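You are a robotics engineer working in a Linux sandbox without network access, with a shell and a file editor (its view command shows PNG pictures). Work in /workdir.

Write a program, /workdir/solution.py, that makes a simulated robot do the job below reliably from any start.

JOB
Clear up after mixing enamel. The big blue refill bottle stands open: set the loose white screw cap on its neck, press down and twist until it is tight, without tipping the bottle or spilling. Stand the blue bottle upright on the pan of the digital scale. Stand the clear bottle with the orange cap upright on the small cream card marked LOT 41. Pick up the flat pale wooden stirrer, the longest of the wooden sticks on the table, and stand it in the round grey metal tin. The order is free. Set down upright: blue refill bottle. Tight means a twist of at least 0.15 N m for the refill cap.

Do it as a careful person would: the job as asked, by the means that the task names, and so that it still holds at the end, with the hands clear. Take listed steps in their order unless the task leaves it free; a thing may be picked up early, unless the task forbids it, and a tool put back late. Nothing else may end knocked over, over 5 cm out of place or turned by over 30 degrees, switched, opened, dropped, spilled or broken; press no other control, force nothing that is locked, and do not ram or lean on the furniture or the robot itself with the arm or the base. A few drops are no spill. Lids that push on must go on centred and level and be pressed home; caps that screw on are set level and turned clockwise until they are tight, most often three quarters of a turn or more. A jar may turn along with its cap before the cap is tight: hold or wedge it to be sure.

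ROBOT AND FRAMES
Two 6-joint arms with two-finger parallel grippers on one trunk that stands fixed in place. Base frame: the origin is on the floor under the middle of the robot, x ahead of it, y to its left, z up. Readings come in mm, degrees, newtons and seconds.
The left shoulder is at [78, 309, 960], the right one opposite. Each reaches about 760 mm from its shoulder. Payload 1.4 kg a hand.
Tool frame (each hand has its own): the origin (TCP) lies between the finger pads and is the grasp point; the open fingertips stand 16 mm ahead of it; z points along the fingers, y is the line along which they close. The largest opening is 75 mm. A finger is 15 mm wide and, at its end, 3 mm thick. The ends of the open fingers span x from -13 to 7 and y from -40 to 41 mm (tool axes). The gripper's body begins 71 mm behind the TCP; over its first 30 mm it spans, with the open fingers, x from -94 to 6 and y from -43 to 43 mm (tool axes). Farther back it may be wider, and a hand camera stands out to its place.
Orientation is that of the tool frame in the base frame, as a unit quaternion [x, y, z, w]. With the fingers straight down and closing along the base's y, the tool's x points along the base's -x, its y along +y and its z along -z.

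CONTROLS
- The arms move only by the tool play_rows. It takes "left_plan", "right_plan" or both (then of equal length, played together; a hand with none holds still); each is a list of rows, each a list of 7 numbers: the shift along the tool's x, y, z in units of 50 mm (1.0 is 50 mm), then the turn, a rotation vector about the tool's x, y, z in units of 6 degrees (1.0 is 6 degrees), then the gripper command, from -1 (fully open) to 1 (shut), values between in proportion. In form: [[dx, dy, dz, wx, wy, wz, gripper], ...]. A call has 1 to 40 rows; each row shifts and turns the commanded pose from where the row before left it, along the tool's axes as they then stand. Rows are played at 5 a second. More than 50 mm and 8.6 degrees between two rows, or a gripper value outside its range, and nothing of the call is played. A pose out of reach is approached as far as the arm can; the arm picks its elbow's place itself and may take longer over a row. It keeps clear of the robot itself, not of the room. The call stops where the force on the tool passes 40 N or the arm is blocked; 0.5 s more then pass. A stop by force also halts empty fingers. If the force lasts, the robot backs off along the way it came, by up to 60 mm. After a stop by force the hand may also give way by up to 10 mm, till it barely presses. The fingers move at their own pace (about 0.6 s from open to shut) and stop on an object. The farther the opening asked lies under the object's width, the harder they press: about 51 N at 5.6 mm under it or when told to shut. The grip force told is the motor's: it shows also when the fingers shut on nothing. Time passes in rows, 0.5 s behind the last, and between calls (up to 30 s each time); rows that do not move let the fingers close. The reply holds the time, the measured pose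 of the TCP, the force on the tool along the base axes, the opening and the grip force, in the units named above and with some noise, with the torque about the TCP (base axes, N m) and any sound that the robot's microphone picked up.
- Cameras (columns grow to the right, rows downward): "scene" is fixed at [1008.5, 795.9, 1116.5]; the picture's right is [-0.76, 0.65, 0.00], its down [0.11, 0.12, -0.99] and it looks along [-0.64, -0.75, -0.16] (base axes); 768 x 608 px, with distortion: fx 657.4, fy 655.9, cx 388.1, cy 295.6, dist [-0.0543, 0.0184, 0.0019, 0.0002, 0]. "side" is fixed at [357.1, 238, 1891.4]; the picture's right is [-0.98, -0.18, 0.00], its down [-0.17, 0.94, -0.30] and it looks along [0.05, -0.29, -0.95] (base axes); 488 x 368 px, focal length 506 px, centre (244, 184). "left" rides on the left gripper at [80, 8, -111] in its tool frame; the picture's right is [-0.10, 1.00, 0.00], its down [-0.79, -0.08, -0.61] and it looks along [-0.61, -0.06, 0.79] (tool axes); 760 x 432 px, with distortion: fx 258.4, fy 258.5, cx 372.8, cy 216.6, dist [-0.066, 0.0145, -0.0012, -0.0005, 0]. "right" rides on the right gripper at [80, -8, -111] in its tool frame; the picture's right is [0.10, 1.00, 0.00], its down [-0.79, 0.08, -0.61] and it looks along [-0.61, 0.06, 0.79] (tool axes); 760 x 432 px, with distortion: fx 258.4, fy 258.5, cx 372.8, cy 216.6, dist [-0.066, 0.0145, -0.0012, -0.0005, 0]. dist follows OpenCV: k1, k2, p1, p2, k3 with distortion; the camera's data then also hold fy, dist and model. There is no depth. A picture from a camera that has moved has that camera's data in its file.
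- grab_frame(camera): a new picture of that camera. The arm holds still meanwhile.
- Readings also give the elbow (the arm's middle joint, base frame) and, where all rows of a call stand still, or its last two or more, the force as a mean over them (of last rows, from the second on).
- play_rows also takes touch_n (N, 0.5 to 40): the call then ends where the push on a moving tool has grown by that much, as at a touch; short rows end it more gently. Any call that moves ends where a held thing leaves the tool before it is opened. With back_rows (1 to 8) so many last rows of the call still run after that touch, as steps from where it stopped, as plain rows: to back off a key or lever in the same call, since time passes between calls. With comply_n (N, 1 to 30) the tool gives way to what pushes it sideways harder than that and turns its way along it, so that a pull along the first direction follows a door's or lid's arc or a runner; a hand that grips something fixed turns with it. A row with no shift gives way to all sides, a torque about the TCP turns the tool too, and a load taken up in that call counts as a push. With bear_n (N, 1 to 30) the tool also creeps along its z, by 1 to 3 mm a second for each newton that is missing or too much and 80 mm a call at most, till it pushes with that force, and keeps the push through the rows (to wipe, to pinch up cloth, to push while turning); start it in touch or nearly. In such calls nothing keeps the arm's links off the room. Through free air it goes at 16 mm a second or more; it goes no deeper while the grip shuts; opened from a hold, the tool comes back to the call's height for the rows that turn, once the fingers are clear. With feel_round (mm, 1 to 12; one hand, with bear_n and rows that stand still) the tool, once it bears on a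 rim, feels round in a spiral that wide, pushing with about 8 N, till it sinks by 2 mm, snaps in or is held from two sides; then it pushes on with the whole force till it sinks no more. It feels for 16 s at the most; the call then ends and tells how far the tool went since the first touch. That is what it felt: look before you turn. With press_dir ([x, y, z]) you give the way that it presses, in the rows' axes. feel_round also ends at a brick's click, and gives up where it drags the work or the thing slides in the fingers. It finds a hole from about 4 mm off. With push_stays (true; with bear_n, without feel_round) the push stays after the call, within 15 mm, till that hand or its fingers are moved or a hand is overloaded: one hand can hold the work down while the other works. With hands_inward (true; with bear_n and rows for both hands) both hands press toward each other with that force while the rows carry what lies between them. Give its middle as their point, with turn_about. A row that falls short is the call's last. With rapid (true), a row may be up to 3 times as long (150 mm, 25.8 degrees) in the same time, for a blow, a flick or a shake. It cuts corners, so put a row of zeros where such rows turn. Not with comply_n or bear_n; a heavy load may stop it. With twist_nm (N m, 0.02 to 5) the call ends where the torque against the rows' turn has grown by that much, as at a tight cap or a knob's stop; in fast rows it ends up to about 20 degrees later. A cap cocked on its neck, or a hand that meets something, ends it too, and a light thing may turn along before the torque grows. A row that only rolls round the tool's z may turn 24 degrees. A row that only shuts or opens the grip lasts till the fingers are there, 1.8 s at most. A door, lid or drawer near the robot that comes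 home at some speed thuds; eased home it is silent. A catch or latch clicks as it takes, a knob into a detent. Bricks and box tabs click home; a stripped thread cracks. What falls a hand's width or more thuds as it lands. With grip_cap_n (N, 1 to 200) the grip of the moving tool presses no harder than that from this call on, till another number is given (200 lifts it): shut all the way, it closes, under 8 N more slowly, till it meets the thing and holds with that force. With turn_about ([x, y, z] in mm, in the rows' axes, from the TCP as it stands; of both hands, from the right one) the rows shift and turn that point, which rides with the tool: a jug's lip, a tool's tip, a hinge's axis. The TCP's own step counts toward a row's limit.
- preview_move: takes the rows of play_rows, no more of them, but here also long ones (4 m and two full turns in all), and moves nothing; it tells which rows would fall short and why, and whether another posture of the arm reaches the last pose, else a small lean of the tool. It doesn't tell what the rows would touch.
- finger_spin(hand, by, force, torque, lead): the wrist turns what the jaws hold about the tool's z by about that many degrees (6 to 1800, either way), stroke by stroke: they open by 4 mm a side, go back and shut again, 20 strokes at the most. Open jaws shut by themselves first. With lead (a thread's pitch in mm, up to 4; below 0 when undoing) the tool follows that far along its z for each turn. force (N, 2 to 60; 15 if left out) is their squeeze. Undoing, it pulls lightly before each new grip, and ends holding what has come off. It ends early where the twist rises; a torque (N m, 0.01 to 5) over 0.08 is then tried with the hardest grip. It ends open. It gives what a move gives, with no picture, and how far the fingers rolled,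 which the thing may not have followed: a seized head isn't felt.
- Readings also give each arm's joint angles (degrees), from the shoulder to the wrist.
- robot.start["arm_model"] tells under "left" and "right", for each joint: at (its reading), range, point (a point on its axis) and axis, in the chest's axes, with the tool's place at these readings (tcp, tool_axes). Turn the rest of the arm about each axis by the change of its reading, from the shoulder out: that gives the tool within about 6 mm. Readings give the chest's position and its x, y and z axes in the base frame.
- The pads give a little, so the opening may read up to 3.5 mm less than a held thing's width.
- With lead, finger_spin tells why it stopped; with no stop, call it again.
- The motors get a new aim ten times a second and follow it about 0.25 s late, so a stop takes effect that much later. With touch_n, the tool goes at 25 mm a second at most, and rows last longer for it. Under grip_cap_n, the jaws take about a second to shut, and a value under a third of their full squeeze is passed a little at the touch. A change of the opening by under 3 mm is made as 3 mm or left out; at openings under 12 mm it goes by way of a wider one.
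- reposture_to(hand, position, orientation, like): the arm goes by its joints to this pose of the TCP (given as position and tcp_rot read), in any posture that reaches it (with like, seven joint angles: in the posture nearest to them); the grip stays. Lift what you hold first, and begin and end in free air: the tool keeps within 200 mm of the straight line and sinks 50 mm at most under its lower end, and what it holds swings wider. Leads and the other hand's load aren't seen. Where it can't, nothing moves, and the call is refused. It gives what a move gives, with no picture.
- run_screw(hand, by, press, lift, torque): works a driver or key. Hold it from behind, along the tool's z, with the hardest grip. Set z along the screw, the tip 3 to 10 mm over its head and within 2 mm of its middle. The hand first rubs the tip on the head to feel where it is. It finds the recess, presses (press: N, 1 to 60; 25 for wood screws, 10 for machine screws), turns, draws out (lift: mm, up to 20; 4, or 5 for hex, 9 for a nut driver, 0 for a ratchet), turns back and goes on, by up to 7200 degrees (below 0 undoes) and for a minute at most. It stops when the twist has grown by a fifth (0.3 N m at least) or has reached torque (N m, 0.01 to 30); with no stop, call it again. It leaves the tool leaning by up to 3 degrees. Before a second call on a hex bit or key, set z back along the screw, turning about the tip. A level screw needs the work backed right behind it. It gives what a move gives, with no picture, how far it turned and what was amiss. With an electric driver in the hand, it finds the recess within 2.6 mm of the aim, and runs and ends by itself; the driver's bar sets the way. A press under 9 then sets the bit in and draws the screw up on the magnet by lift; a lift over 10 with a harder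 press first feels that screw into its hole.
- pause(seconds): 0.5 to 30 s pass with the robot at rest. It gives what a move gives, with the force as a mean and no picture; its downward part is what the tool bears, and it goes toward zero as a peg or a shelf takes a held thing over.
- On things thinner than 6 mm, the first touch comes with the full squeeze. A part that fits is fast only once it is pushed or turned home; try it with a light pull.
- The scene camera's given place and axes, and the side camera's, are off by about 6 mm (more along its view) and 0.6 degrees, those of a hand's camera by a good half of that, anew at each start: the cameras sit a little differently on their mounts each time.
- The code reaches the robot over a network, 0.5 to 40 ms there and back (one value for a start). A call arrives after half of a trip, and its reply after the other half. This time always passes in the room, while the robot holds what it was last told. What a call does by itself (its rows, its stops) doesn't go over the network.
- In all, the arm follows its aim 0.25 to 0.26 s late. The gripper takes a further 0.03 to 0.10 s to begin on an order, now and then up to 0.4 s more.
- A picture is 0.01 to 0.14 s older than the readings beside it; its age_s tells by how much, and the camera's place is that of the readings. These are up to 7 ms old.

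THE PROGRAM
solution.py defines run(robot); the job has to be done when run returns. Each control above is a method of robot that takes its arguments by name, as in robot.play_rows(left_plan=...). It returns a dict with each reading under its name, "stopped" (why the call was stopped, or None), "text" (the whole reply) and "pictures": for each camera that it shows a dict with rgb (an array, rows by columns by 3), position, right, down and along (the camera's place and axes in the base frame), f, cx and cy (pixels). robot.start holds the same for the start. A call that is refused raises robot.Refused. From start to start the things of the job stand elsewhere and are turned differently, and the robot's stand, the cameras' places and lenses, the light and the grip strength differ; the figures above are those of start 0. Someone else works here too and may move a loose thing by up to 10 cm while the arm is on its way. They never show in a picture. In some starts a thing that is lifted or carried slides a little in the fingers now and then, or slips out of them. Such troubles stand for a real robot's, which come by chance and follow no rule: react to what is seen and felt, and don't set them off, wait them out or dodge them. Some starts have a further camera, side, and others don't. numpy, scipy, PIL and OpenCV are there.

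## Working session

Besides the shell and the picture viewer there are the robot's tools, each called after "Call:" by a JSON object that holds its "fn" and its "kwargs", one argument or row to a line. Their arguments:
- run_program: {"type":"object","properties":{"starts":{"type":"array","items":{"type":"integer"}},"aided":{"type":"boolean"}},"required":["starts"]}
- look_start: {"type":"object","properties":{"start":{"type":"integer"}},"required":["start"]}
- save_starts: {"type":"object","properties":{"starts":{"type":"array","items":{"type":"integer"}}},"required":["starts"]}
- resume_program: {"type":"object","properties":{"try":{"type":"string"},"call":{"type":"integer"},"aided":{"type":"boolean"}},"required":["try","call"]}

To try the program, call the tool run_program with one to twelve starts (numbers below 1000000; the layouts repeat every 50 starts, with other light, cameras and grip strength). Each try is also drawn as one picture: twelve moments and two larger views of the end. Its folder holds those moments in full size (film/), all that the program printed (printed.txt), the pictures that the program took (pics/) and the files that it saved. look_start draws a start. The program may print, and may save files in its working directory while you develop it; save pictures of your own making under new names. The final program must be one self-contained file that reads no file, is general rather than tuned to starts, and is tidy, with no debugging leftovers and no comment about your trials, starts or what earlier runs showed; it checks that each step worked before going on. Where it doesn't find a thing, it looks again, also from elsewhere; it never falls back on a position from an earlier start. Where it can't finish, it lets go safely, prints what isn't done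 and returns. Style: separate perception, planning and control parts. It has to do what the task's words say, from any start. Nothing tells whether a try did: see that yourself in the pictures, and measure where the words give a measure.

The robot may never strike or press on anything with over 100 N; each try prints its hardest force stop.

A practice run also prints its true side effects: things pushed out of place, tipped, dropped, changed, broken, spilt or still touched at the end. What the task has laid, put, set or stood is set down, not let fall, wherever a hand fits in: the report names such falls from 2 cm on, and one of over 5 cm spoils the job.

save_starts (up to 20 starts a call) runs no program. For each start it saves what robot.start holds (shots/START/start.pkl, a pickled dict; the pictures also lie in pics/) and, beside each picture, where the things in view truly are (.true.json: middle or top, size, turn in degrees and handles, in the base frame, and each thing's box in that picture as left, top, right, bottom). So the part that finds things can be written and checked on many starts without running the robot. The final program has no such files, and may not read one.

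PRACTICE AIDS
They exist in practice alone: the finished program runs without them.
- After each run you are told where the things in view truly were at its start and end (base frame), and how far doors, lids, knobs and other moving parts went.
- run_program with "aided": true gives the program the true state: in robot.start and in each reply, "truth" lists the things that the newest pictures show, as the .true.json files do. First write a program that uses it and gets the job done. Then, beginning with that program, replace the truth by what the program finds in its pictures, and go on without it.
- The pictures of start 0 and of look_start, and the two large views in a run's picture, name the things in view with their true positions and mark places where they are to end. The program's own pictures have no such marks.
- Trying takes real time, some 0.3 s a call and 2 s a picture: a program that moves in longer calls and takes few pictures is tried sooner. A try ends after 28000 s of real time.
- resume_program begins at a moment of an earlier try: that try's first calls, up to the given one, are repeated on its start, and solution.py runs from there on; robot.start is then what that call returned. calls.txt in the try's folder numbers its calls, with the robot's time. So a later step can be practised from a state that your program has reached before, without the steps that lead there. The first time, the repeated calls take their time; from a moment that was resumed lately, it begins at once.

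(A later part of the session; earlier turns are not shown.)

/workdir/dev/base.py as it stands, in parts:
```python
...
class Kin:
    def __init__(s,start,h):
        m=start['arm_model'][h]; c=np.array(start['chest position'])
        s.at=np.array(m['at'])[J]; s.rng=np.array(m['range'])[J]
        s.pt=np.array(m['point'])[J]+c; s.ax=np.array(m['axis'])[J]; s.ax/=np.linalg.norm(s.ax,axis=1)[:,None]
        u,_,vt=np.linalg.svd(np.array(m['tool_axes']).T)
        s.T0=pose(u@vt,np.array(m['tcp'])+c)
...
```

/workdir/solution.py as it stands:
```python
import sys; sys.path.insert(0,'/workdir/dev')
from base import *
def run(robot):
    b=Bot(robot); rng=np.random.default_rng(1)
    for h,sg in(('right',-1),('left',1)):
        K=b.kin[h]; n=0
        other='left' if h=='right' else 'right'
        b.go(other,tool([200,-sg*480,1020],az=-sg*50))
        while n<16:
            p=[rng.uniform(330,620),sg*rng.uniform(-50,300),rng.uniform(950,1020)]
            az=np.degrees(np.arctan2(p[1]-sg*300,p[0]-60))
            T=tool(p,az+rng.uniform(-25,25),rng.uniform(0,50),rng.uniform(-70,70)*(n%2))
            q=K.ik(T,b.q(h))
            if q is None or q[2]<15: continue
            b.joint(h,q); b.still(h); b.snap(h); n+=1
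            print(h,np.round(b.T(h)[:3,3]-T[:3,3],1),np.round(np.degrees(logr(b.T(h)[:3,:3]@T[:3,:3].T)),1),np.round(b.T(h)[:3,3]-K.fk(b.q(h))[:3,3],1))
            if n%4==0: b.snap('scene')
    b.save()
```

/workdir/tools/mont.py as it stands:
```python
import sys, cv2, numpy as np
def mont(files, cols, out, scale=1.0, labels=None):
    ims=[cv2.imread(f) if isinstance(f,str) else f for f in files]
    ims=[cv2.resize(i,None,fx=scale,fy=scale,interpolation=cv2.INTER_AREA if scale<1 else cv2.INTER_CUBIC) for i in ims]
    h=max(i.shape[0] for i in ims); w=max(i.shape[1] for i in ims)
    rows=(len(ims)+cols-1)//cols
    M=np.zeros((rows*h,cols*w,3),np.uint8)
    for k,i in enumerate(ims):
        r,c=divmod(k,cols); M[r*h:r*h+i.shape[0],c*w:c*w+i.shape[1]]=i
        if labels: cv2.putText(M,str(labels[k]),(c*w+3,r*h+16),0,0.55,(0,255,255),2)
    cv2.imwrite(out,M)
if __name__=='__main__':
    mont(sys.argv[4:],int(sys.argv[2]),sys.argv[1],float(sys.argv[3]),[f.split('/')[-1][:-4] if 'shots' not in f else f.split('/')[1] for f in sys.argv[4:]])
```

View /workdir/view/a.png

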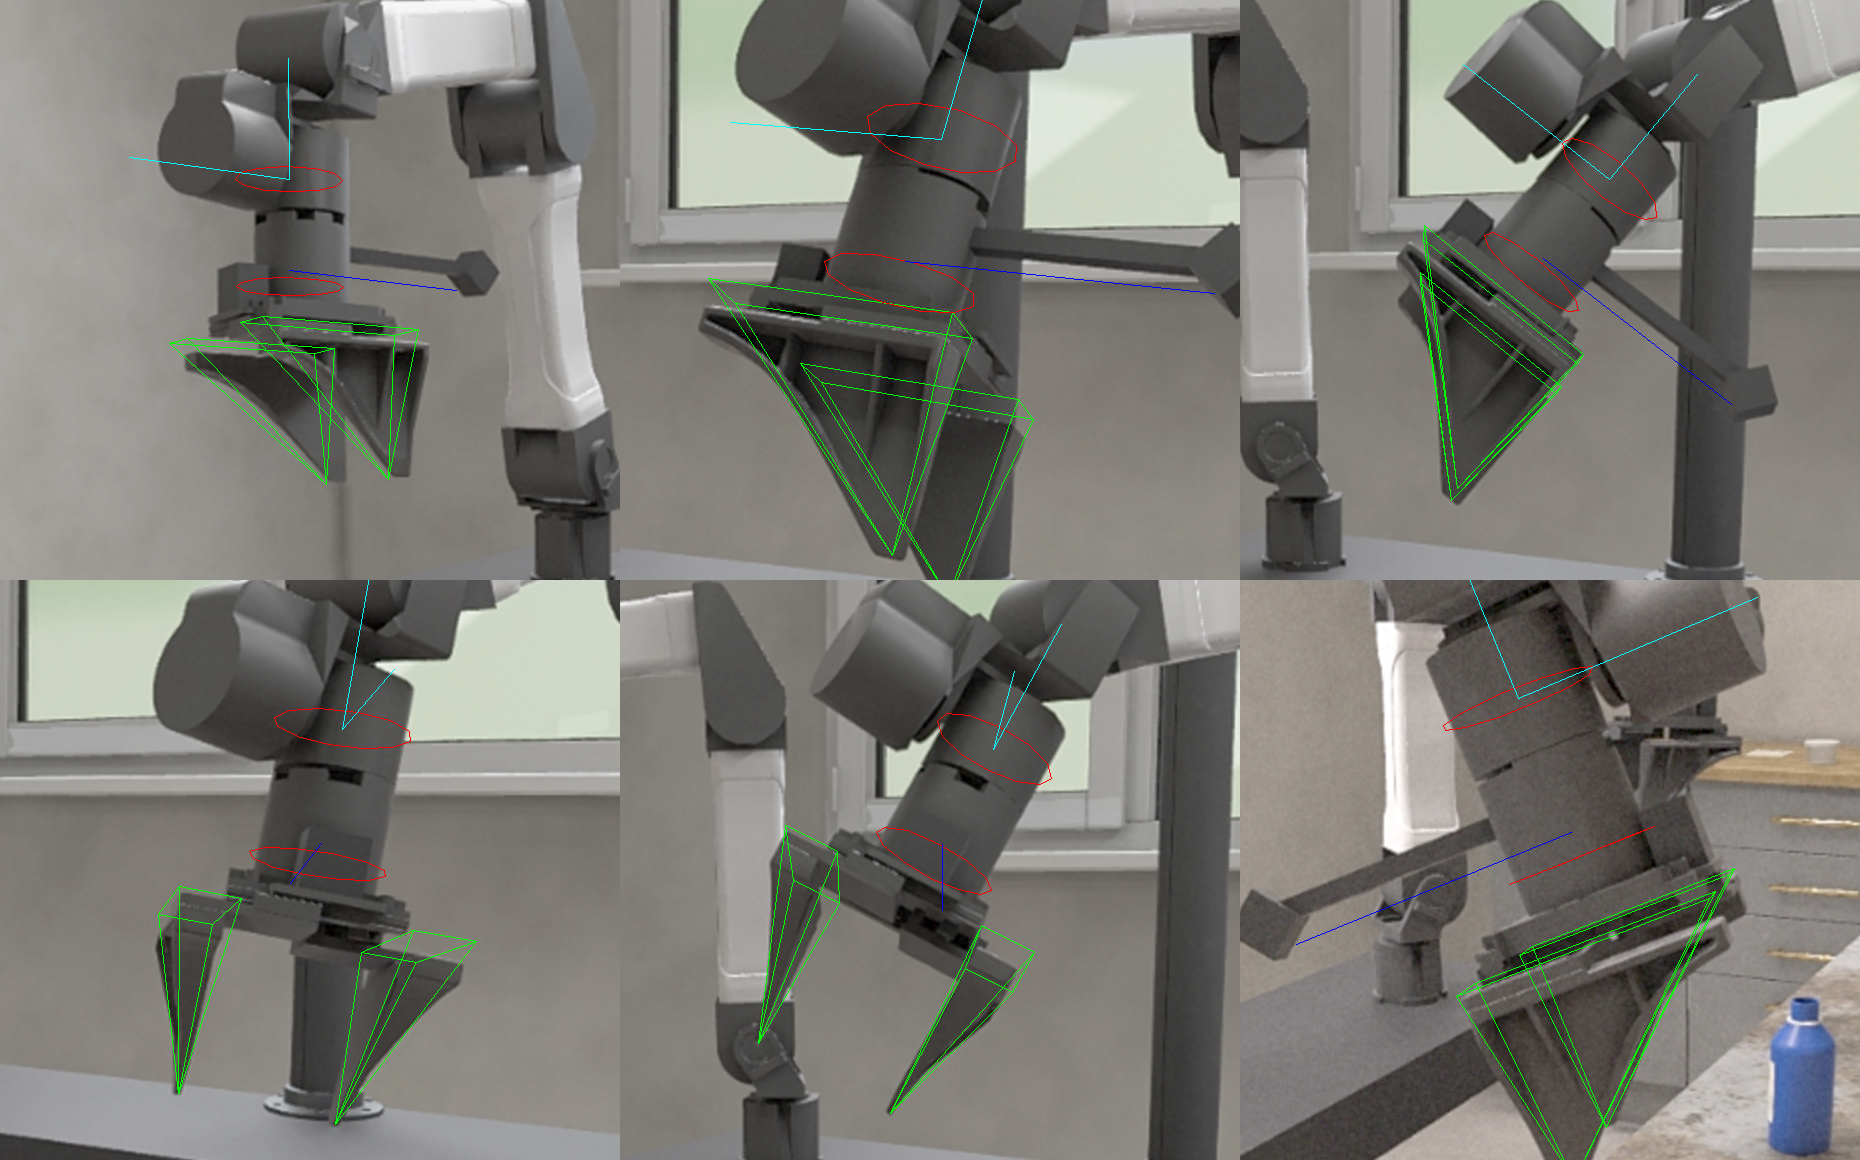

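```bash
cd /workdir; mkdir -p src; cat > src/10_geometry.py <<'E'
import cv2
import numpy as np
from numpy import degrees, radians
from numpy.linalg import norm
from scipy.optimize import least_squares
from scipy.spatial import cKDTree
from scipy.spatial.transform import Rotation

SIDES = ("left", "right")
UP = np.array([0.0, 0.0, 1.0])
FULL_OPENING = 75.0


class Setback(Exception):
    """A step did not work out and has to be tried again or given up."""


# ======================================================================================
# Geometry and kinematics (mm and radians; a pose is a 4 x 4 matrix in the base frame)
# ======================================================================================

def turn(axis, angle):
    """Rotation matrices about the x (0), y (1) or z (2) axis, for any shape of angle."""
    angle = np.asarray(angle, float)
    i, j = (axis + 1) % 3, (axis + 2) % 3
    rot = np.zeros(angle.shape + (3, 3))
    rot[..., axis, axis] = 1.0
    rot[..., i, i] = rot[..., j, j] = np.cos(angle)
    rot[..., j, i] = np.sin(angle)
    rot[..., i, j] = -rot[..., j, i]
    return rot


def pose(rot, point):
    point = np.asarray(point, float)
    out = np.zeros(np.broadcast_shapes(rot.shape[:-2], point.shape[:-1]) + (4, 4))
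    out[..., :3, :3], out[..., :3, 3], out[..., 3, 3] = rot, point, 1.0
    return out


def shift(x=0.0, y=0.0, z=0.0):
    return pose(np.eye(3), [x, y, z])


def inverse(frame):
    rot = np.swapaxes(frame[..., :3, :3], -1, -2)
    return pose(rot, -(rot @ frame[..., :3, 3:])[..., 0])


def place(frame, points):
    """Points given in a frame, in the frame's parent."""
    return np.asarray(points, float) @ np.swapaxes(frame[..., :3, :3], -1, -2) + (
        frame[..., None, :3, 3] if frame.ndim > 2 else frame[:3, 3])


def nudge(six):
    """The pose of a shift (first three numbers) and a rotation vector (last three)."""
    six = np.asarray(six, float)
    return pose(Rotation.from_rotvec(six[..., 3:]).as_matrix(), six[..., :3])


def gap(start, end):
    """Shift and rotation vector that lead from one pose to another, in the first one's axes."""
    step = inverse(start) @ end
    return np.concatenate([step[..., :3, 3], Rotation.from_matrix(step[..., :3, :3]).as_rotvec()], -1)


def straight(start, end, count):
    """Poses along the straight way between two poses, both included."""
    return start @ nudge(np.linspace(0, 1, count + 1)[:, None] * gap(start, end))


def aim(point, azimuth, tilt):
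    """Tool pose with level closing axis and fingers tilted from straight down toward azimuth."""
    return pose(turn(2, azimuth) @ turn(1, np.pi - np.asarray(tilt)), point)


def heading(angle):
    return np.stack([np.cos(angle), np.sin(angle)], -1)


def bearing(vector):
    return np.arctan2(vector[..., 1], vector[..., 0])


def wrapped(angle):
    return (angle + np.pi) % (2 * np.pi) - np.pi


def unit(vector):
    return vector / norm(vector, axis=-1, keepdims=True)


def at_height(xy, z):
    xy = np.asarray(xy, float)
    return np.concatenate([xy, np.broadcast_to(z, xy.shape[:-1])[..., None]], -1)


def combinations(*axes):
    return [grid.ravel() for grid in np.meshgrid(*axes, indexing="ij")]


class Arm:
    """Closed-form kinematics over azimuth, shoulder, elbow, wrist pitch, wrist yaw and roll."""

    JOINTS = [0, 1, 3, 4, 5, 6]

    def __init__(self, model, chest):
        points = np.array(model["point"])[self.JOINTS] + chest
        axes = np.array(model["axis"])[self.JOINTS]
        tool = pose(Rotation.from_matrix(np.array(model["tool_axes"]).T).as_matrix(),
                    np.array(model["tcp"]) + chest)
        wrist = points[5] + axes[5] * ((points[4] - points[5]) @ axes[5])
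        outward = np.cross(axes[1], UP)
        self.base = at_height(points[0, :2], points[1, 2])
        self.wrist_in_tool = place(inverse(tool), wrist)
        chain = (np.array([*points[1:4], wrist]) - self.base) @ np.array([outward, UP]).T
        self.shoulder_out = chain[0, 0]
        links = np.diff(chain, axis=0)
        self.lengths = norm(links, axis=1)
        upper, fore = np.arctan2(links[:2, 0], links[:2, 1])
        azimuth = bearing(outward)
        pitch, yaw, roll = self._wrist_angles(azimuth, tool[:3, :3])
        angles = np.array([azimuth, upper, fore - upper, pitch - fore, yaw, roll])
        yaw_axis = (turn(2, azimuth) @ turn(1, pitch))[:, 0]
        self.signs = np.sign([axes[0, 2], 1, 1, 1, axes[4] @ yaw_axis, axes[5] @ tool[:3, 2]])
        self.zero = angles - self.signs * radians(model["at"])[self.JOINTS]
        ends = self.zero[:, None] + self.signs[:, None] * radians(model["range"])[self.JOINTS]
        self.low, self.high = ends.min(1), ends.max(1)

    def angles(self, readings):
        return self.zero + self.signs * radians(readings)[self.JOINTS]

    @staticmethod
    def _wrist_angles(azimuth, rot):
        local = turn(2, -azimuth) @ rot
        pitch = np.arctan2(local[..., 0, 2], local[..., 2, 2]) % (2 * np.pi)
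        yaw = -np.arcsin(np.clip(local[..., 1, 2], -1, 1))
        rest = turn(1, -pitch) @ local
        return pitch, yaw, np.arctan2(-rest[..., 0, 1], rest[..., 0, 0])

    def links(self, angles):
        """Shoulder, elbow, wrist-pitch joint and wrist; the wrist link's axes; the tool's pose."""
        slopes = np.cumsum(angles[..., 1:4], -1)
        zero = np.zeros_like(slopes[..., :1])
        out = self.shoulder_out + np.cumsum(np.concatenate([zero, self.lengths * np.sin(slopes)], -1), -1)
        rise = np.cumsum(np.concatenate([zero, self.lengths * np.cos(slopes)], -1), -1)
        joints = self.base + at_height(out[..., None] * heading(angles[..., :1]), rise)
        link = turn(2, angles[..., 0]) @ turn(1, slopes[..., 2])
        rot = link @ turn(0, angles[..., 4]) @ turn(2, angles[..., 5])
        return joints, link, pose(rot, joints[..., 3, :] - rot @ self.wrist_in_tool)

    def forward(self, angles):
        return self.links(np.asarray(angles))[2]

    def backward(self, tool):
        """Elbow-up angles for tool poses; out of reach, the elbow comes out below zero."""
        wrist = tool[..., :3, 3] + tool[..., :3, :3] @ self.wrist_in_tool - self.base
        azimuth = bearing(wrist)
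        pitch, yaw, roll = self._wrist_angles(azimuth, tool[..., :3, :3])
        upper, fore, last = self.lengths
        out = norm(wrist[..., :2], axis=-1) - self.shoulder_out - last * np.sin(pitch)
        rise = wrist[..., 2] - last * np.cos(pitch)
        cosine = (out ** 2 + rise ** 2 - upper ** 2 - fore ** 2) / (2 * upper * fore)
        elbow = np.arccos(np.clip(cosine, -1, 1)) - np.maximum(cosine - 1, 0)
        shoulder = np.arctan2(out, rise) - np.arctan2(fore * np.sin(elbow), upper + fore * np.cos(elbow))
        return np.stack([azimuth, shoulder, elbow, pitch - shoulder - elbow, yaw, roll], -1)

    def leeway(self, angles):
        """How far (degrees) the worst joint is from its end or the elbow from being stretched."""
        room = np.minimum(angles - self.low, self.high - angles).min(-1)
        return degrees(np.minimum(room, (angles[..., 2] - radians(14)) / 2))


def gripper_hulls(opening):
    """Corner points, in the tool frame, of the convex parts that the hand's camera sees."""
    half = opening / 2
    fingers = [[(x, sign * (half + y), z) for z, xs, ys in (
        (17, (-8, 8), (0, 3)), (-46, (-70, 9), (0, 25)), (-70, (-96, 10), (0, 25)))
        for x in xs for y in ys] for sign in (-1, 1)]
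    rail = [(x, y, z) for x in (-96, 10) for y in (-46, 46) for z in (-60, -100)]
    return [np.array(part, float) for part in (*fingers, rail)]


def gripper_balls(opening):
    """Balls (x, y, z, radius) in the tool frame that cover the fingers, body and camera."""
    rows = ((12, 2, 4, (-3, 3)), (-2, 4, 6, (-10, 1)), (-18, 7, 8, (-25, -12, 0)),
            (-34, 10, 11, (-42, -22, -2)), (-48, 12, 13, (-64, -44, -24, -4)),
            (-62, 13, 14, (-84, -58, -31, -4)))
    balls = [(x, sign * (opening / 2 + y), z, radius)
             for z, y, radius, xs in rows for x in xs for sign in (-1, 1)]
    balls += [(x, y, -74, 17) for x in (-80, -56, -31, -6) for y in (-32, 0, 32)]
    balls += [(-44, 0, z, 36) for z in (-105, -135, -170)] + [(-78, 0, -100, 18)]
    balls += [(x, 0, -122, 13) for x in (10, 45)] + [(86, 0, -118, 27)]
    return np.array(balls, float)


def arm_balls(arm, angles, tool_balls):
    """Centres and radii of the balls that cover a whole arm with the given balls at its tool."""
    joints, link, tool = arm.links(angles)
    parts = np.array([0.15, 0.4, 0.65, 0.9])[:, None]
    upper, fore = (joints[..., k, None, :] * (1 - parts) + joints[..., k + 1, None, :] * parts for k in (0, 1))
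    motor = joints[..., 3, :] + link @ np.array([-65.0, 0, -5])
    centres = np.concatenate([place(tool, tool_balls[:, :3]), motor[..., None, :],
                              joints[..., 1:3, :], fore, upper], -2)
    return centres, np.concatenate([tool_balls[:, 3], [46, 52, 48], np.full(8, 42)])
E
cat > src/20_views.py <<'E'
# ======================================================================================
# Perception: pictures, and the true poses of the cameras that took them
# ======================================================================================

class Grid:
    """A level raster of square cells; rows run along the base's x, columns along its y."""

    def __init__(self, low, high, cell):
        self.low, self.cell = np.asarray(low, float), cell
        self.shape = tuple(np.ceil((np.asarray(high) - self.low) / cell).astype(int))

    def points(self):
        return self.xy(np.stack(np.indices(self.shape), -1))

    def xy(self, index):
        return self.low + np.asarray(index) * self.cell

    def index(self, xy):
        cells = np.rint((np.asarray(xy)[..., :2] - self.low) / self.cell).astype(int)
        return np.clip(cells[..., 0], 0, self.shape[0] - 1), np.clip(cells[..., 1], 0, self.shape[1] - 1)


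class View:
    """One picture with its camera; `pose` starts as told and is corrected later."""

    def __init__(self, picture, side=None, angles=None):
        self.rgb = np.ascontiguousarray(picture["rgb"])
        axes = np.array([picture["right"], picture["down"], picture["along"]]).T
        self.told = pose(Rotation.from_matrix(axes).as_matrix(), picture["position"])
        self.pose = self.told
        self.focal = np.array([picture["f"], picture.get("fy", picture["f"])])
        self.centre = np.array([picture["cx"], picture["cy"]])
        self.dist = np.array(picture.get("dist", np.zeros(5)), float)
        self.side, self.angles = side, angles
        self.open = np.full(self.rgb.shape[:2], 255, np.uint8)

    @property
    def eye(self):
        return self.pose[:3, 3]

    def project(self, points):
        local = place(inverse(self.pose), points)
        xy = local[..., :2] / np.maximum(local[..., 2:], 1e-3)
        x, y = xy[..., 0], xy[..., 1]
        k1, k2, p1, p2, k3 = self.dist
        r2 = np.minimum(x * x + y * y, 4.0)
        skew = np.stack([2 * p1 * x * y + p2 * (r2 + 2 * x * x), p1 * (r2 + 2 * y * y) + 2 * p2 * x * y], -1)
        skew[r2 >= 4.0] = 0
        pixels = (xy * (1 + r2 * (k1 + r2 * (k2 + r2 * k3)))[..., None] + skew) * self.focal + self.centre
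        return np.clip(pixels, -3000, 3000).astype(np.float32)

    def on_level(self, pixels, z):
        """Where the rays through these pixels meet the level z."""
        matrix = np.array([[self.focal[0], 0, self.centre[0]], [0, self.focal[1], self.centre[1]], [0, 0, 1]])
        flat = cv2.undistortPointsIter(np.asarray(pixels, float).reshape(-1, 1, 2), matrix, self.dist,
                                       None, None, (cv2.TERM_CRITERIA_COUNT, 20, 0))[:, 0]
        rays = at_height(flat, 1.0) @ self.pose[:3, :3].T
        return self.eye + rays * ((z - self.eye[2]) / np.minimum(rays[:, 2], -1e-3))[:, None]

    def sample(self, points, image=None):
        """Colours at these points of the room, and which of the points the picture shows."""
        pixels = self.project(points)
        flat = pixels.reshape(-1, 2)
        padded = np.resize(flat, (-(-len(flat) // 1024), 1024, 2))
        image = self.rgb if image is None else image
        values = cv2.remap(image, padded, None, cv2.INTER_LINEAR, borderMode=cv2.BORDER_REPLICATE)
        shown = cv2.remap(self.open, padded, None, cv2.INTER_NEAREST).ravel()[:len(flat)] > 0
        values = values.reshape(-1, *image.shape[2:])[:len(flat)]
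        return values.reshape(pixels.shape[:-1] + image.shape[2:]), shown.reshape(pixels.shape[:-1])

    def cover(self, corners, margin):
        """Mark a convex body as being in the way."""
        corners = corners[place(inverse(self.pose), corners)[:, 2] > 10]
        if len(corners) > 2:
            outline = cv2.convexHull(np.rint(self.project(corners)).astype(np.int32))
            cv2.fillConvexPoly(self.open, outline, 0)
            cv2.polylines(self.open, [outline], True, 0, 2 * margin)

    def cover_balls(self, centres, radii):
        rim = heading(np.linspace(0, 2 * np.pi, 10, endpoint=False))
        for centre, radius in zip(centres, radii):
            ray = unit(centre - self.eye)
            if ray @ self.pose[:3, 2] > 0.25:
                across = unit(np.cross(ray, self.pose[:3, 0]))
                self.cover(centre + radius * rim @ np.array([across, np.cross(ray, across)]), 1)


class Specks:
    """The specks of the table top that a view shows, taken from a rectified copy of it."""

    CELL = 1.2

    def __init__(self, view, table):
        reach = min(2.0 * (view.eye[2] - table), 750.0) if view.side else np.inf
        low = np.maximum(view.eye[:2] - reach, [-100, -850])
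        grid = Grid(low, np.minimum(view.eye[:2] + reach, [950, 850]), self.CELL)
        points = at_height(grid.points(), table)
        grey, shown = view.sample(points, cv2.cvtColor(view.rgb, cv2.COLOR_RGB2GRAY))
        shown &= norm(points[..., :2] - view.eye[:2], axis=-1) < reach
        shown = cv2.erode(shown.astype(np.uint8), np.ones((7, 7), np.uint8))
        column, row, width, height = cv2.boundingRect(shown)
        self.xy, self.looks = np.zeros((0, 2)), np.zeros((0, 128), np.float32)
        if min(width, height) > 20:
            window = np.s_[row:row + height, column:column + width]
            grey = np.ascontiguousarray(grey[window])
            sift = cv2.SIFT_create(2500, contrastThreshold=0.01)
            spots = {spot.pt: spot for spot in sift.detect(grey, np.ascontiguousarray(shown[window]))}
            for spot in spots.values():
                spot.angle = 0
            if spots:
                spots, self.looks = sift.compute(grey, list(spots.values()))
                self.xy = grid.xy(np.array([spot.pt[::-1] for spot in spots]) + [row, column])
        self.rays = unit(place(inverse(view.pose), at_height(self.xy, table)))

    def shared_with(self, other):
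        """Indices of the specks that both show and that lie on one plane."""
        none = np.zeros(0, int), np.zeros(0, int)
        if min(len(self.xy), len(other.xy)) < 20:
            return none
        found = [best for best, second in cv2.BFMatcher().knnMatch(self.looks, other.looks, k=2)
                 if best.distance < 0.8 * second.distance]
        mine, theirs = np.array([(m.queryIdx, m.trainIdx) for m in found], int).reshape(-1, 2).T
        near = norm(self.xy[mine] - other.xy[theirs], axis=1) < 130
        if near.sum() < 25:
            return none
        mine, theirs = mine[near], theirs[near]
        _, agree = cv2.findHomography(self.xy[mine], other.xy[theirs], cv2.RANSAC, 1.5)
        if agree is None or agree.sum() < 25:
            return none
        return mine[agree.ravel() > 0], theirs[agree.ravel() > 0]


def meet_level(cameras, rays, z):
    rays = (cameras[..., :3, :3] @ rays[..., None])[..., 0]
    return cameras[..., :3, 3] + rays * ((z - cameras[..., 2, 3]) / rays[..., 2])[..., None]


def ray_error(cameras, points, rays):
    """By how much (radians) rays of these cameras miss their points."""
    local = ((points - cameras[..., :3, 3])[..., None, :] @ cameras[..., :3, :3])[..., 0, :]
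    return unit(local) - rays


def spread(millimetres, angle):
    return np.array([millimetres] * 3 + [radians(angle)] * 3)


class Calibration:
    """What the readings miss: joint offsets, camera mounts and the table's exact height.

    The speckled table top is the reference. A survey fixes the unknowns and maps the specks;
    each later picture of a hand is located on that map and refreshes its joint offsets.
    """

    def __init__(self, arms, start_views):
        self.arms, self.table = arms, TABLE_GUESS
        self.offsets = {side: np.zeros(6) for side in SIDES}
        self.told_mounts = {view.side: inverse(arms[view.side].forward(view.angles)) @ view.told
                            for view in start_views if view.side}
        self.mounts = dict(self.told_mounts)
        self.general_offsets = dict(self.offsets)
        self.map_points = self.map_looks = None

    def camera(self, side, angles, offsets=None):
        offsets = self.offsets[side] if offsets is None else offsets
        return self.arms[side].forward(angles + offsets) @ self.mounts[side]

    def fit(self, views):
        """Adjust all unknowns so that the views agree on where the specks lie."""
        for view in views:
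            if not hasattr(view, "specks"):
                view.specks = Specks(view, self.table)
        ties, mapped = [], [set() for _ in views]
        for a, first in enumerate(views):
            for b, second in enumerate(views[:a]):
                mine, theirs = first.specks.shared_with(second.specks)
                mapped[a].update(mine)
                mapped[b].update(theirs)
                for k in np.random.default_rng(0).permutation(len(mine))[:36]:
                    ties.append((a, b, *first.specks.rays[mine[k]], *second.specks.rays[theirs[k]]))
        if any(sum(len(m) > 40 for m, v in zip(mapped, views) if v.side == side) < 3 for side in SIDES):
            raise Setback("the hand cameras show too little of the table to calibrate the arms")
        ties = np.array(ties)
        first, second = ties[:, 0].astype(int), ties[:, 1].astype(int)
        scale = np.concatenate([[30.0], np.tile(np.r_[radians([2.5] * 6), spread(3.5, 0.35)], 2)]
                               + [spread(0.6, 0.15) if view.side else spread(6, 0.6) for view in views])
        told = np.array([view.told for view in views])
        owned = {side: [k for k, view in enumerate(views) if view.side == side] for side in SIDES}
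        angles = {side: np.array([views[k].angles for k in owned[side]]) for side in SIDES}

        def unpack(x):
            x = x * scale
            cameras = told.copy()
            for side, (offsets, mount) in zip(SIDES, x[1:25].reshape(2, 2, 6)):
                self.offsets[side], self.mounts[side] = offsets, self.told_mounts[side] @ nudge(mount)
                cameras[owned[side]] = self.camera(side, angles[side])
            return TABLE_GUESS + x[0], cameras @ nudge(x[25:].reshape(-1, 6))

        def residuals(x):
            table, cameras = unpack(x)
            one, two = cameras[first], cameras[second]
            points = (meet_level(one, ties[:, 2:5], table) + meet_level(two, ties[:, 5:8], table)) / 2
            errors = ray_error(one, points, ties[:, 2:5])[:, :2], ray_error(two, points, ties[:, 5:8])[:, :2]
            return np.concatenate([errors[0].ravel() / 0.002, errors[1].ravel() / 0.002, x])

        x = np.zeros(len(scale))
        for softness in (30.0, 10.0, 3.0, 1.0, 0.5, 0.5, 0.5):
            errors = residuals(x)
            slopes = np.array([(residuals(x + 1e-4 * step) - errors) / 1e-4 for step in np.eye(len(x))])
            weights = 1 / (1 + (errors / softness) ** 2)
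            weights[-len(x):] = 1
            x -= np.linalg.solve((slopes * weights) @ slopes.T, slopes @ (weights * errors))
        self.table, cameras = unpack(x)
        self.general_offsets = dict(self.offsets)
        for view, camera in zip(views, cameras):
            view.pose = camera
        kept = [(view, sorted(indices)) for view, indices in zip(views, mapped) if view.side and indices]
        self.map_points = np.concatenate([meet_level(v.pose, v.specks.rays[k], self.table) for v, k in kept])
        self.map_looks = np.concatenate([v.specks.looks[k] for v, k in kept])

    def locate(self, view):
        """Correct a hand's view, and that arm's joint offsets, by the specks that it shows."""
        side, general = view.side, self.general_offsets[view.side]
        view.pose = self.camera(side, view.angles, general)
        specks = Specks(view, self.table)
        mine, theirs = [], []
        for k, near in enumerate(cKDTree(self.map_points[:, :2]).query_ball_point(specks.xy, 14)):
            if near:
                unlike = norm(self.map_looks[near] - specks.looks[k], axis=1)
                if unlike.min() < 210:
                    mine.append(k)
                    theirs.append(near[unlike.argmin()])
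        points, rays, scale = self.map_points[theirs], specks.rays[mine], radians(0.4)

        def residuals(x):
            errors = ray_error(self.camera(side, view.angles, general + x * scale), points, rays)
            return np.concatenate([errors[:, :2].ravel() / 0.002, x])

        found = False
        if len(mine) >= 20:
            x = np.zeros(6)
            for softness in (5.0, 1.0):
                fit = least_squares(residuals, x, loss="cauchy", f_scale=softness)
                x = fit.x
            view.support = int((norm(fit.fun[:-6].reshape(-1, 2), axis=1) < 2).sum())
            found = view.support >= 15
        self.offsets[side] = general + x * scale if found else general
        view.pose = self.camera(side, view.angles)
        return found
E
cat > src/05_things.py <<'E'
TABLE_GUESS = 760.0
E
cat > src/50_control.py <<'E'
# ======================================================================================
# Control: one hand, moved in true poses
# ======================================================================================

class Rig:
    """The robot with its newest readings, its two hands and their calibration."""

    def __init__(self, robot):
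        self.robot, self.readings = robot, robot.start
        chest = np.array(robot.start["chest position"])
        arms = {side: Arm(robot.start["arm_model"][side], chest) for side in SIDES}
        self.hands = {side: Hand(self, side, arms[side]) for side in SIDES}
        self.fixed_cameras = [name for name in robot.start["pictures"] if name not in SIDES]
        views = [View(robot.start["pictures"][side], side, hand.angles) for side, hand in self.hands.items()]
        self.calibration = Calibration(arms, views)

    def call(self, control, **arguments):
        try:
            reply = getattr(self.robot, control)(**arguments)
        except self.robot.Refused as refusal:
            raise Setback(f"{control} was refused: {refusal}") from None
        if "left_position" in reply:
            self.readings = reply
        return reply

    def look(self, camera):
        """A new view, with what the robot's own arms hide masked out."""
        picture = self.call("grab_frame", camera=camera)["pictures"][camera]
        own = self.hands.get(camera)
        view = View(picture, camera, own.angles) if own else View(picture)
        if own:
            view.pose = self.calibration.camera(camera, own.angles)
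            margin = 20 if self.calibration.map_points is None else 4
            for corners in gripper_hulls(own.opening):
                view.cover(place(own.pose, corners), margin)
        for hand in self.hands.values():
            if hand is not own:
                view.cover_balls(*hand.balls(hand.angles))
        if own and self.calibration.map_points is not None:
            view.located = self.calibration.locate(view)
        return view


class Hand:
    """One arm. Its `angles` are as read; its poses are true ones, by the calibration."""

    def __init__(self, rig, side, arm):
        self.rig, self.side, self.arm = rig, side, arm
        self.command = -1.0
        self.load = np.zeros((0, 4))

    def reading(self, name):
        return self.rig.readings[f"{self.side}_{name}"]

    @property
    def angles(self):
        return self.arm.angles(self.reading("joint angles"))

    @property
    def opening(self):
        return self.reading("gripper_width")

    @property
    def offsets(self):
        return self.rig.calibration.offsets[self.side]

    @property
    def pose(self):
        angles = self.angles
        rounding = np.array(self.reading("position")) - self.arm.forward(angles)[:3, 3]
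        return shift(*rounding) @ self.pose_at(angles)

    def pose_at(self, angles):
        return self.arm.forward(angles + self.offsets)

    def angles_for(self, poses):
        return self.arm.backward(poses) - self.offsets

    def balls(self, angles, opening=None, load=None):
        fingers = gripper_balls(self.opening if opening is None else opening)
        return arm_balls(self.arm, angles + self.offsets, np.vstack([fingers, self.load if load is None else load]))

    def play(self, steps, **options):
        """Play steps (shift and rotation vector each); returns why it was stopped, or None."""
        rows = [[*map(float, step / spread(50, 6)), self.command] for step in steps]
        for k in range(0, len(rows), 40):
            stopped = self.rig.call("play_rows", **{f"{self.side}_plan": rows[k:k + 40]}, **options)["stopped"]
            if stopped:
                return stopped
        return None

    def follow(self, path, pace=30.0, **options):
        """Go along a fine path of angles, easing in and out, at up to `pace` mm a row."""
        poses = self.arm.forward(path)
        steps = gap(poses[:-1], poses[1:])
        effort = np.max([norm(steps[:, :3], axis=1), degrees(norm(steps[:, 3:], axis=1)) * 5,
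                         degrees(np.abs(np.diff(path, axis=0)).max(1)) * 3], axis=0)
        done = np.concatenate([[0], np.cumsum(effort + 1e-6)])
        count = int(np.ceil(done[-1] / pace))
        sizes = np.minimum(1, np.minimum(np.arange(count + 2) + 1, count + 2 - np.arange(count + 2)) / 3)
        marks = np.concatenate([[0], np.cumsum(sizes) / sizes.sum()]) if count > 1 else np.array([0.0, 1.0])
        poses = self.arm.forward(np.array([np.interp(marks * done[-1], done, joint) for joint in path.T]).T)
        return self.play(gap(poses[:-1], poses[1:]), **options)

    def line_to(self, target, pace=15.0, **options):
        """Move the tool straight to a true pose."""
        path = self.angles_for(straight(self.pose, target, 24))
        return self.follow(path, pace, **options)

    def settle(self, target, within=0.7, angle=0.5, tries=6):
        """Work off what friction leaves between the tool and a true pose; returns the miss in mm."""
        for attempt in range(tries + 1):
            miss = gap(self.pose, target)
            if attempt == tries or (norm(miss[:3]) < within and degrees(norm(miss[3:])) < angle):
                break
            if self.line_to(straight(self.pose, target, 5)[4]):
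                break
        return norm(gap(self.pose, target)[:3])

    def rest(self, rows=2):
        return self.play(np.zeros((rows, 6)))

    def open_to(self, width):
        self.command = 1 - 2 * width / FULL_OPENING
        self.play(np.zeros((1, 6)))

    def shut(self, force):
        self.command = 1.0
        self.play(np.zeros((1, 6)), grip_cap_n=force)
        self.rest()
E
cat > build.sh <<'E'
#!/bin/bash
# build.sh [extra files...]  -> solution.py
cd /workdir; python3 - "$@" <<'P'
import glob,sys
parts=[open(f).read().strip('\n') for f in sorted(glob.glob('src/*.py'))+sys.argv[1:]]
open('solution.py','w').write('\n\n\n'.join(parts)+'\n')
P
python3 -c "import ast;ast.parse(open('/workdir/solution.py').read())"
E
chmod +x build.sh
cat > dev/util.py <<'E'
import pickle, time
LOG=open('log.txt','w')
def log(*a):
    print(*[np.round(x,1) if isinstance(x,(np.ndarray,float)) else x for x in a],file=LOG,flush=True)
def truth(rig,name,cams=('side','scene')):
    for c in cams:
        for t in rig.robot.grab_frame(camera=c)['truth']:
            if t['name']==name: return t
def show(tag,h):
    r=h.rig.readings; s=h.side
    log(tag,r['time'],h.pose[:3,3],'z',degrees(h.pose[:2,2]),'roll',degrees(h.angles[5]),'F',r.get(s+'_mean force',r[s+'_wrist_force']),'M',r[s+'_ft_torque'],'w',r[s+'_gripper_width'],r[s+'_grip_force'],r['stopped'] or '',[ (k,v) for k,v in r.items() if not k.startswith(('left','right','chest')) and k not in('text','time','stopped','truth','pictures','arm_model')])
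def jmove(h,T,pace=35):
    q=h.angles_for(T); assert h.arm.leeway(q)>0,(degrees(q),h.arm.leeway(q))
    return h.follow(np.linspace(h.angles,q,40),pace)
SURVEY=[(-25,270,0,0,1020),(0,400,20,-35,985),(25,330,0,55,960),(40,430,25,0,1030),(55,300,-8,-50,960),(10,300,-10,0,965),(-45,300,5,35,990)]
def survey(rig):
    views=[]
    for side,h in rig.hands.items():
        sg=1 if side=='right' else -1
        for az,r,tilt,roll,z in SURVEY[::sg]:
            az=radians(sg*az); T=aim(at_height(h.arm.base[:2]+r*heading(az),z),az,radians(tilt))@pose(turn(2,radians(roll*sg)),[0,0,0])
            jmove(h,T); h.rest(); views.append(rig.look(side))
        az=radians(-sg*45); jmove(h,aim(at_height(h.arm.base[:2]+220*heading(az),1020),az,0))
    views+=[rig.look(c) for c in rig.fixed_cameras]
    t=time.process_time(); rig.calibration.fit(views); c=rig.calibration
    log('fit',time.process_time()-t,c.table,len(c.map_points))
    for s in SIDES: log(s,degrees(c.offsets[s]),gap(c.told_mounts[s],c.mounts[s])/spread(1,1))
    return views
E
cat > dev/e1.py <<'E'
def run(robot):
    rig=Rig(robot); views=survey(rig)
    pickle.dump([v.__dict__|{'specks':None} for v in views],open('views.pkl','wb'))
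E
./build.sh dev/util.py dev/e1.py; cd /tmp; python3 - <<'E'
import sys,pickle; sys.path.insert(0,'/workdir')
from solution import *
np.set_printoptions(suppress=True,precision=2)
st=pickle.load(open('/workdir/shots/0/start.pkl','rb'))
for s in SIDES:
    a=Arm(st['arm_model'][s],np.array(st['chest position'])); q=a.angles(st[s+'_joint angles'])
    print(a.lengths,a.wrist_in_tool,a.signs,degrees(a.low),degrees(a.high),a.forward(q)[:3,3],st[s+'_position'],degrees(a.backward(a.forward(q+.3))-q))
    for az,r,tilt,roll,z in SURVEY:
        sg=1 if s=='right' else -1; az=radians(sg*az); T=aim(at_height(a.base[:2]+r*heading(az),z),az,radians(tilt))@pose(turn(2,radians(roll*sg)),[0,0,0]); print(degrees(a.backward(T)),a.leeway(a.backward(T)))
E
```

```text
[264.01 252.17  74.01] [ -44.02   -0.05 -166.3 ] [-1.  1.  1.  1. -1. -1.] [-173.    -87.99  -11.77  -74.24  -88.   -118.  ] [148.   118.01 161.23 101.76  88.   118.  ] [ 277.34  442.76 1018.37] [277.0, 443.0, 1018.2] [17.19 17.19 17.19 17.19 17.19 17.19]
[24.99  9.83 70.98 99.19 -0.   -0.01] 2.5718721375592857
[-3.84 17.79 69.51 72.74 -1.31 31.39] 27.75446317523719
[-19.21  18.81  73.35  87.84   0.   -49.21] 13.92186534059033
[-40.01  23.3   51.99  79.71  -0.    -0.01] 18.996373373790277
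[-60.49  20.21  72.89  94.87   0.76  44.56] 6.894020107601011
[-10.01  25.33  65.7   98.97   0.    -0.01] 2.7883746428409646
[ 49.48   9.63  77.57  87.82   0.39 -30.53] 13.940368025739824
[264.   252.28  73.92] [ -44.04   -0.06 -166.3 ] [1. 1. 1. 1. 1. 1.] [-148.    -88.    -11.74  -74.26  -88.   -118.  ] [173.   118.   161.26 101.74  88.   118.  ] [ 282.08 -173.93 1020.71] [282.3, -173.9, 1020.8] [17.19 17.19 17.19 17.19 17.19 17.19]
[-25.01   9.81  71.03  99.16  -0.    -0.01] 2.5810758344193157
[  3.83  17.79  69.52  72.73   1.31 -31.4 ] 27.762396826742783
[19.2  18.77 73.42 87.81 -0.   49.2 ] 13.935103930279661
[39.99 23.28 52.04 79.68 -0.   -0.01] 19.02159149994431
[ 60.48  20.2   72.92  94.85  -0.76 -44.57] 6.897992019306936
[ 9.99 25.31 65.75 98.94  0.   -0.01] 2.799959986097794
[-49.5    9.59  77.63  87.8   -0.39  30.52] 13.948785904542731
```

```bash
cd /workdir; cat > dev/e1.py <<'E'
def run(robot):
    rig=Rig(robot); views=survey(rig)
    pickle.dump([v.__dict__|{'specks':None} for v in views],open('views.pkl','wb'))
    h=rig.hands['left']; Z=rig.calibration.table
    cap=np.array(truth(rig,'refill cap')['centre']); bot=np.array(truth(rig,'blue refill bottle')['centre'])
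    az=bearing(cap[:2]-h.arm.base[:2])
    G=aim([cap[0],cap[1],Z+18],az,0)
    jmove(h,shift(z=180)@G); h.open_to(55); h.line_to(shift(z=40)@G); h.settle(shift(z=40)@G); show('pre',h)
    p=h.pose; v=rig.look('left'); log(v.located,v.support,gap(p,h.pose)/spread(1,1))
    h.settle(shift(z=40)@G); h.line_to(shift(z=5)@G); h.settle(G); show('at',h)
    p=h.pose; v=rig.look('left'); log(v.located,v.support,gap(p,h.pose)/spread(1,1)); h.settle(G); show('at',h)
    h.shut(20); show('shut',h); rig.look('left')
    h.line_to(shift(z=160)@G); show('up',h); log(truth(rig,'refill cap'))
    az=bearing(bot[:2]-h.arm.base[:2]); N=aim([bot[0],bot[1],Z+136+2],az,0)
    h.line_to(shift(z=25)@N); h.settle(shift(z=25)@N)
    p=h.pose; v=rig.look('left'); log(v.located,v.support,gap(p,h.pose)/spread(1,1)); h.settle(shift(z=18)@N); show('above',h); log(truth(rig,'refill cap'))
    rig.look('left')
    for i in range(10):
        h.play([[0,0,2.,0,0,0]]); h.rest(3); show('down',h); t=truth(rig,'refill cap'); log(t['centre'],t['tilt'],t['foot_top_z'])
    rig.look('left')
    for i in range(3):
        r=rig.call('finger_spin',hand='left',by=360,force=20,torque=0.25,lead=3); show('spin',h); log(truth(rig,'refill cap'),truth(rig,'blue refill bottle'))
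        rig.look('left')
E
./build.sh dev/util.py dev/e1.py
```

```text
(no output)
```

Call:
{"fn": "run_program", "kwargs": {
  "starts": [5],
  "aided": true
}}

```text
start 5: the program crashed; ended at 72 s after 48 calls; force stops 0; side effects: none; picture: runs/007_start5/film.png
truly, at the start (base frame, mm): blue refill bottle middle [389.0, 115.0, 826.0], turned -7.0 degrees; digital scale pan top [512.0, -20.0, 778.0], turned 90.0 degrees; hardener bottle middle [320.0, -344.0, 814.0], turned 28.0 degrees; lot card middle [403.0, -207.0, 760.0], turned -13.0 degrees; wooden stirrer middle [520.0, -330.0, 762.0], turned 90.0 degrees; stick tin middle [539.0, -212.0, 795.0], turned 121.0 degrees; bottle cap middle [320.0, -344.0, 864.0], turned 28.0 degrees; bottle cap middle [565.0, 380.0, 852.0], turned 90.0 degrees; refill cap middle [490.0, 190.0, 768.0], turned 90.0 degrees; black enamel bottle middle [565.0, 380.0, 808.0], turned 90.0 degrees; bottle cap middle [620.0, 325.0, 852.0], turned 90.0 degrees; yellow enamel bottle middle [620.0, 325.0, 808.0], turned 90.0 degrees; bottle cap middle [625.0, 435.0, 852.0], turned 90.0 degrees; digital scale middle [530.0, -20.0, 769.0], turned 90.0 degrees; white enamel bottle middle [625.0, 435.0, 808.0], turned 90.0 degrees; cigarette butt middle [625.0, -390.0, 767.0], turned -20.0 degrees
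truly, at the end (base frame, mm): blue refill bottle middle [389.0, 115.0, 826.0], turned -7.0 degrees; digital scale pan top [512.0, -20.0, 778.0], turned 90.0 degrees; hardener bottle middle [320.0, -344.0, 814.0], turned 28.0 degrees; lot card middle [403.0, -207.0, 760.0], turned -13.0 degrees; wooden stirrer middle [520.0, -330.0, 762.0], turned 90.0 degrees; stick tin middle [539.0, -212.0, 795.0], turned 121.0 degrees; bottle cap middle [320.0, -344.0, 864.0], turned 28.0 degrees; bottle cap middle [565.0, 380.0, 852.0], turned 90.0 degrees; black enamel bottle middle [565.0, 380.0, 808.0], turned 90.0 degrees; bottle cap middle [625.0, 435.0, 852.0], turned 90.0 degrees
truly, parts that move: digital scale tare button slides from 0 (shut) to 2 (open) mm: -0 at the start, -0 to -0 on the way, -0 at the end; spray button slides from 0 (shut) to 5 (open) mm: -0 at the start, -0 to -0 on the way, -0 at the end
Traceback (most recent call last):
  File "solution.py", line 629, in run
    cap=np.array(truth(rig,'refill cap')['centre']); bot=np.array(truth(rig,'blue refill bottle')['centre'])
                 ~~~~~~~~~~~~~~~~~~~~~~~^^^^^^^^^^
TypeError: 'NoneType' object is not subscriptable
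```

```bash
cd /workdir; cat $(ls -d runs/* | tail -1)/log.txt
```

```text
fit 11.9 762.5 11747
left [-0.3  0.3  0.1  2.2 -0.5  2.8] [ 1.9 -1.3 -3.6  0.2 -0.4 -0.3]
right [ 0.8 -0.2  0.7  1.5  3.   5.3] [  1.3   0.8 -10.7  -0.    0.1   0.2]
```

```bash
cd /workdir; cat > dev/load.py <<'E'
import sys,pickle,json,glob,time; sys.path.insert(0,'/workdir'); sys.path.insert(0,'/workdir/tools')
import types
S=types.ModuleType('S'); exec(compile('\n\n'.join(open(f).read() for f in sorted(glob.glob('/workdir/src/*.py'))),'S','exec'),S.__dict__)
globals().update({k:v for k,v in S.__dict__.items() if not k.startswith('__')})
from mont import mont
np.set_printoptions(suppress=True,precision=1,linewidth=160)
def load_views(f):
    out=[]
    for d in pickle.load(open(f,'rb')):
        v=View.__new__(View); v.__dict__.update({k:x for k,x in d.items() if k!='specks'}); out.append(v)
    return out
def start(n): 
    import os
    return pickle.load(open('/workdir/shots/%d/start.pkl'%(n if os.path.exists('/workdir/shots/%d'%n) else n%50),'rb'))
def arms_of(st): return {s:Arm(st['arm_model'][s],np.array(st['chest position'])) for s in SIDES}
def start_views(st):
    A=arms_of(st); return [View(st['pictures'][s],s,A[s].angles(st[s+'_joint angles'])) for s in SIDES]
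def truth0(n):
    th={}
    for k in (n%50,)+tuple(int(x.split('/')[-1]) for x in glob.glob('/workdir/shots/*') if int(x.split('/')[-1])%50==n%50):
        for f in glob.glob(f'/workdir/shots/{k}/pics/*.true.json'):
            for t in json.load(open(f))['things']: th[t['name']]=t
    return th
E
cd /tmp; python3 - <<'E'
import sys; sys.path.insert(0,'/workdir/dev')
from load import *
vs=load_views('/workdir/runs/007_start5/views.pkl')
mont([(v.rgb[...,::-1]*(0.6+0.4*(v.open[...,None]>0))).astype(np.uint8) for v in vs[:14]]+[cv2.resize((v.rgb[...,::-1]*(0.6+0.4*(v.open[...,None]>0))).astype(np.uint8),(560,432)) for v in vs[14:]],4,'/workdir/view/a.png',0.62)
st=start(5); A=arms_of(st)
for s in SIDES:
    V=[v for v in vs if v.side==s]; v=V[0]
    med=np.median([x.rgb for x in V],0).astype(np.uint8); im=cv2.resize(med[150:330,190:570,::-1],None,fx=5,fy=5,interpolation=cv2.INTER_CUBIC)
    cv2.imwrite(f'/workdir/view/{s}.png',im)
mont(['/workdir/view/left.png','/workdir/view/right.png'],1,'/workdir/view/b.png',0.7)
E
```

```text
(no output)
```

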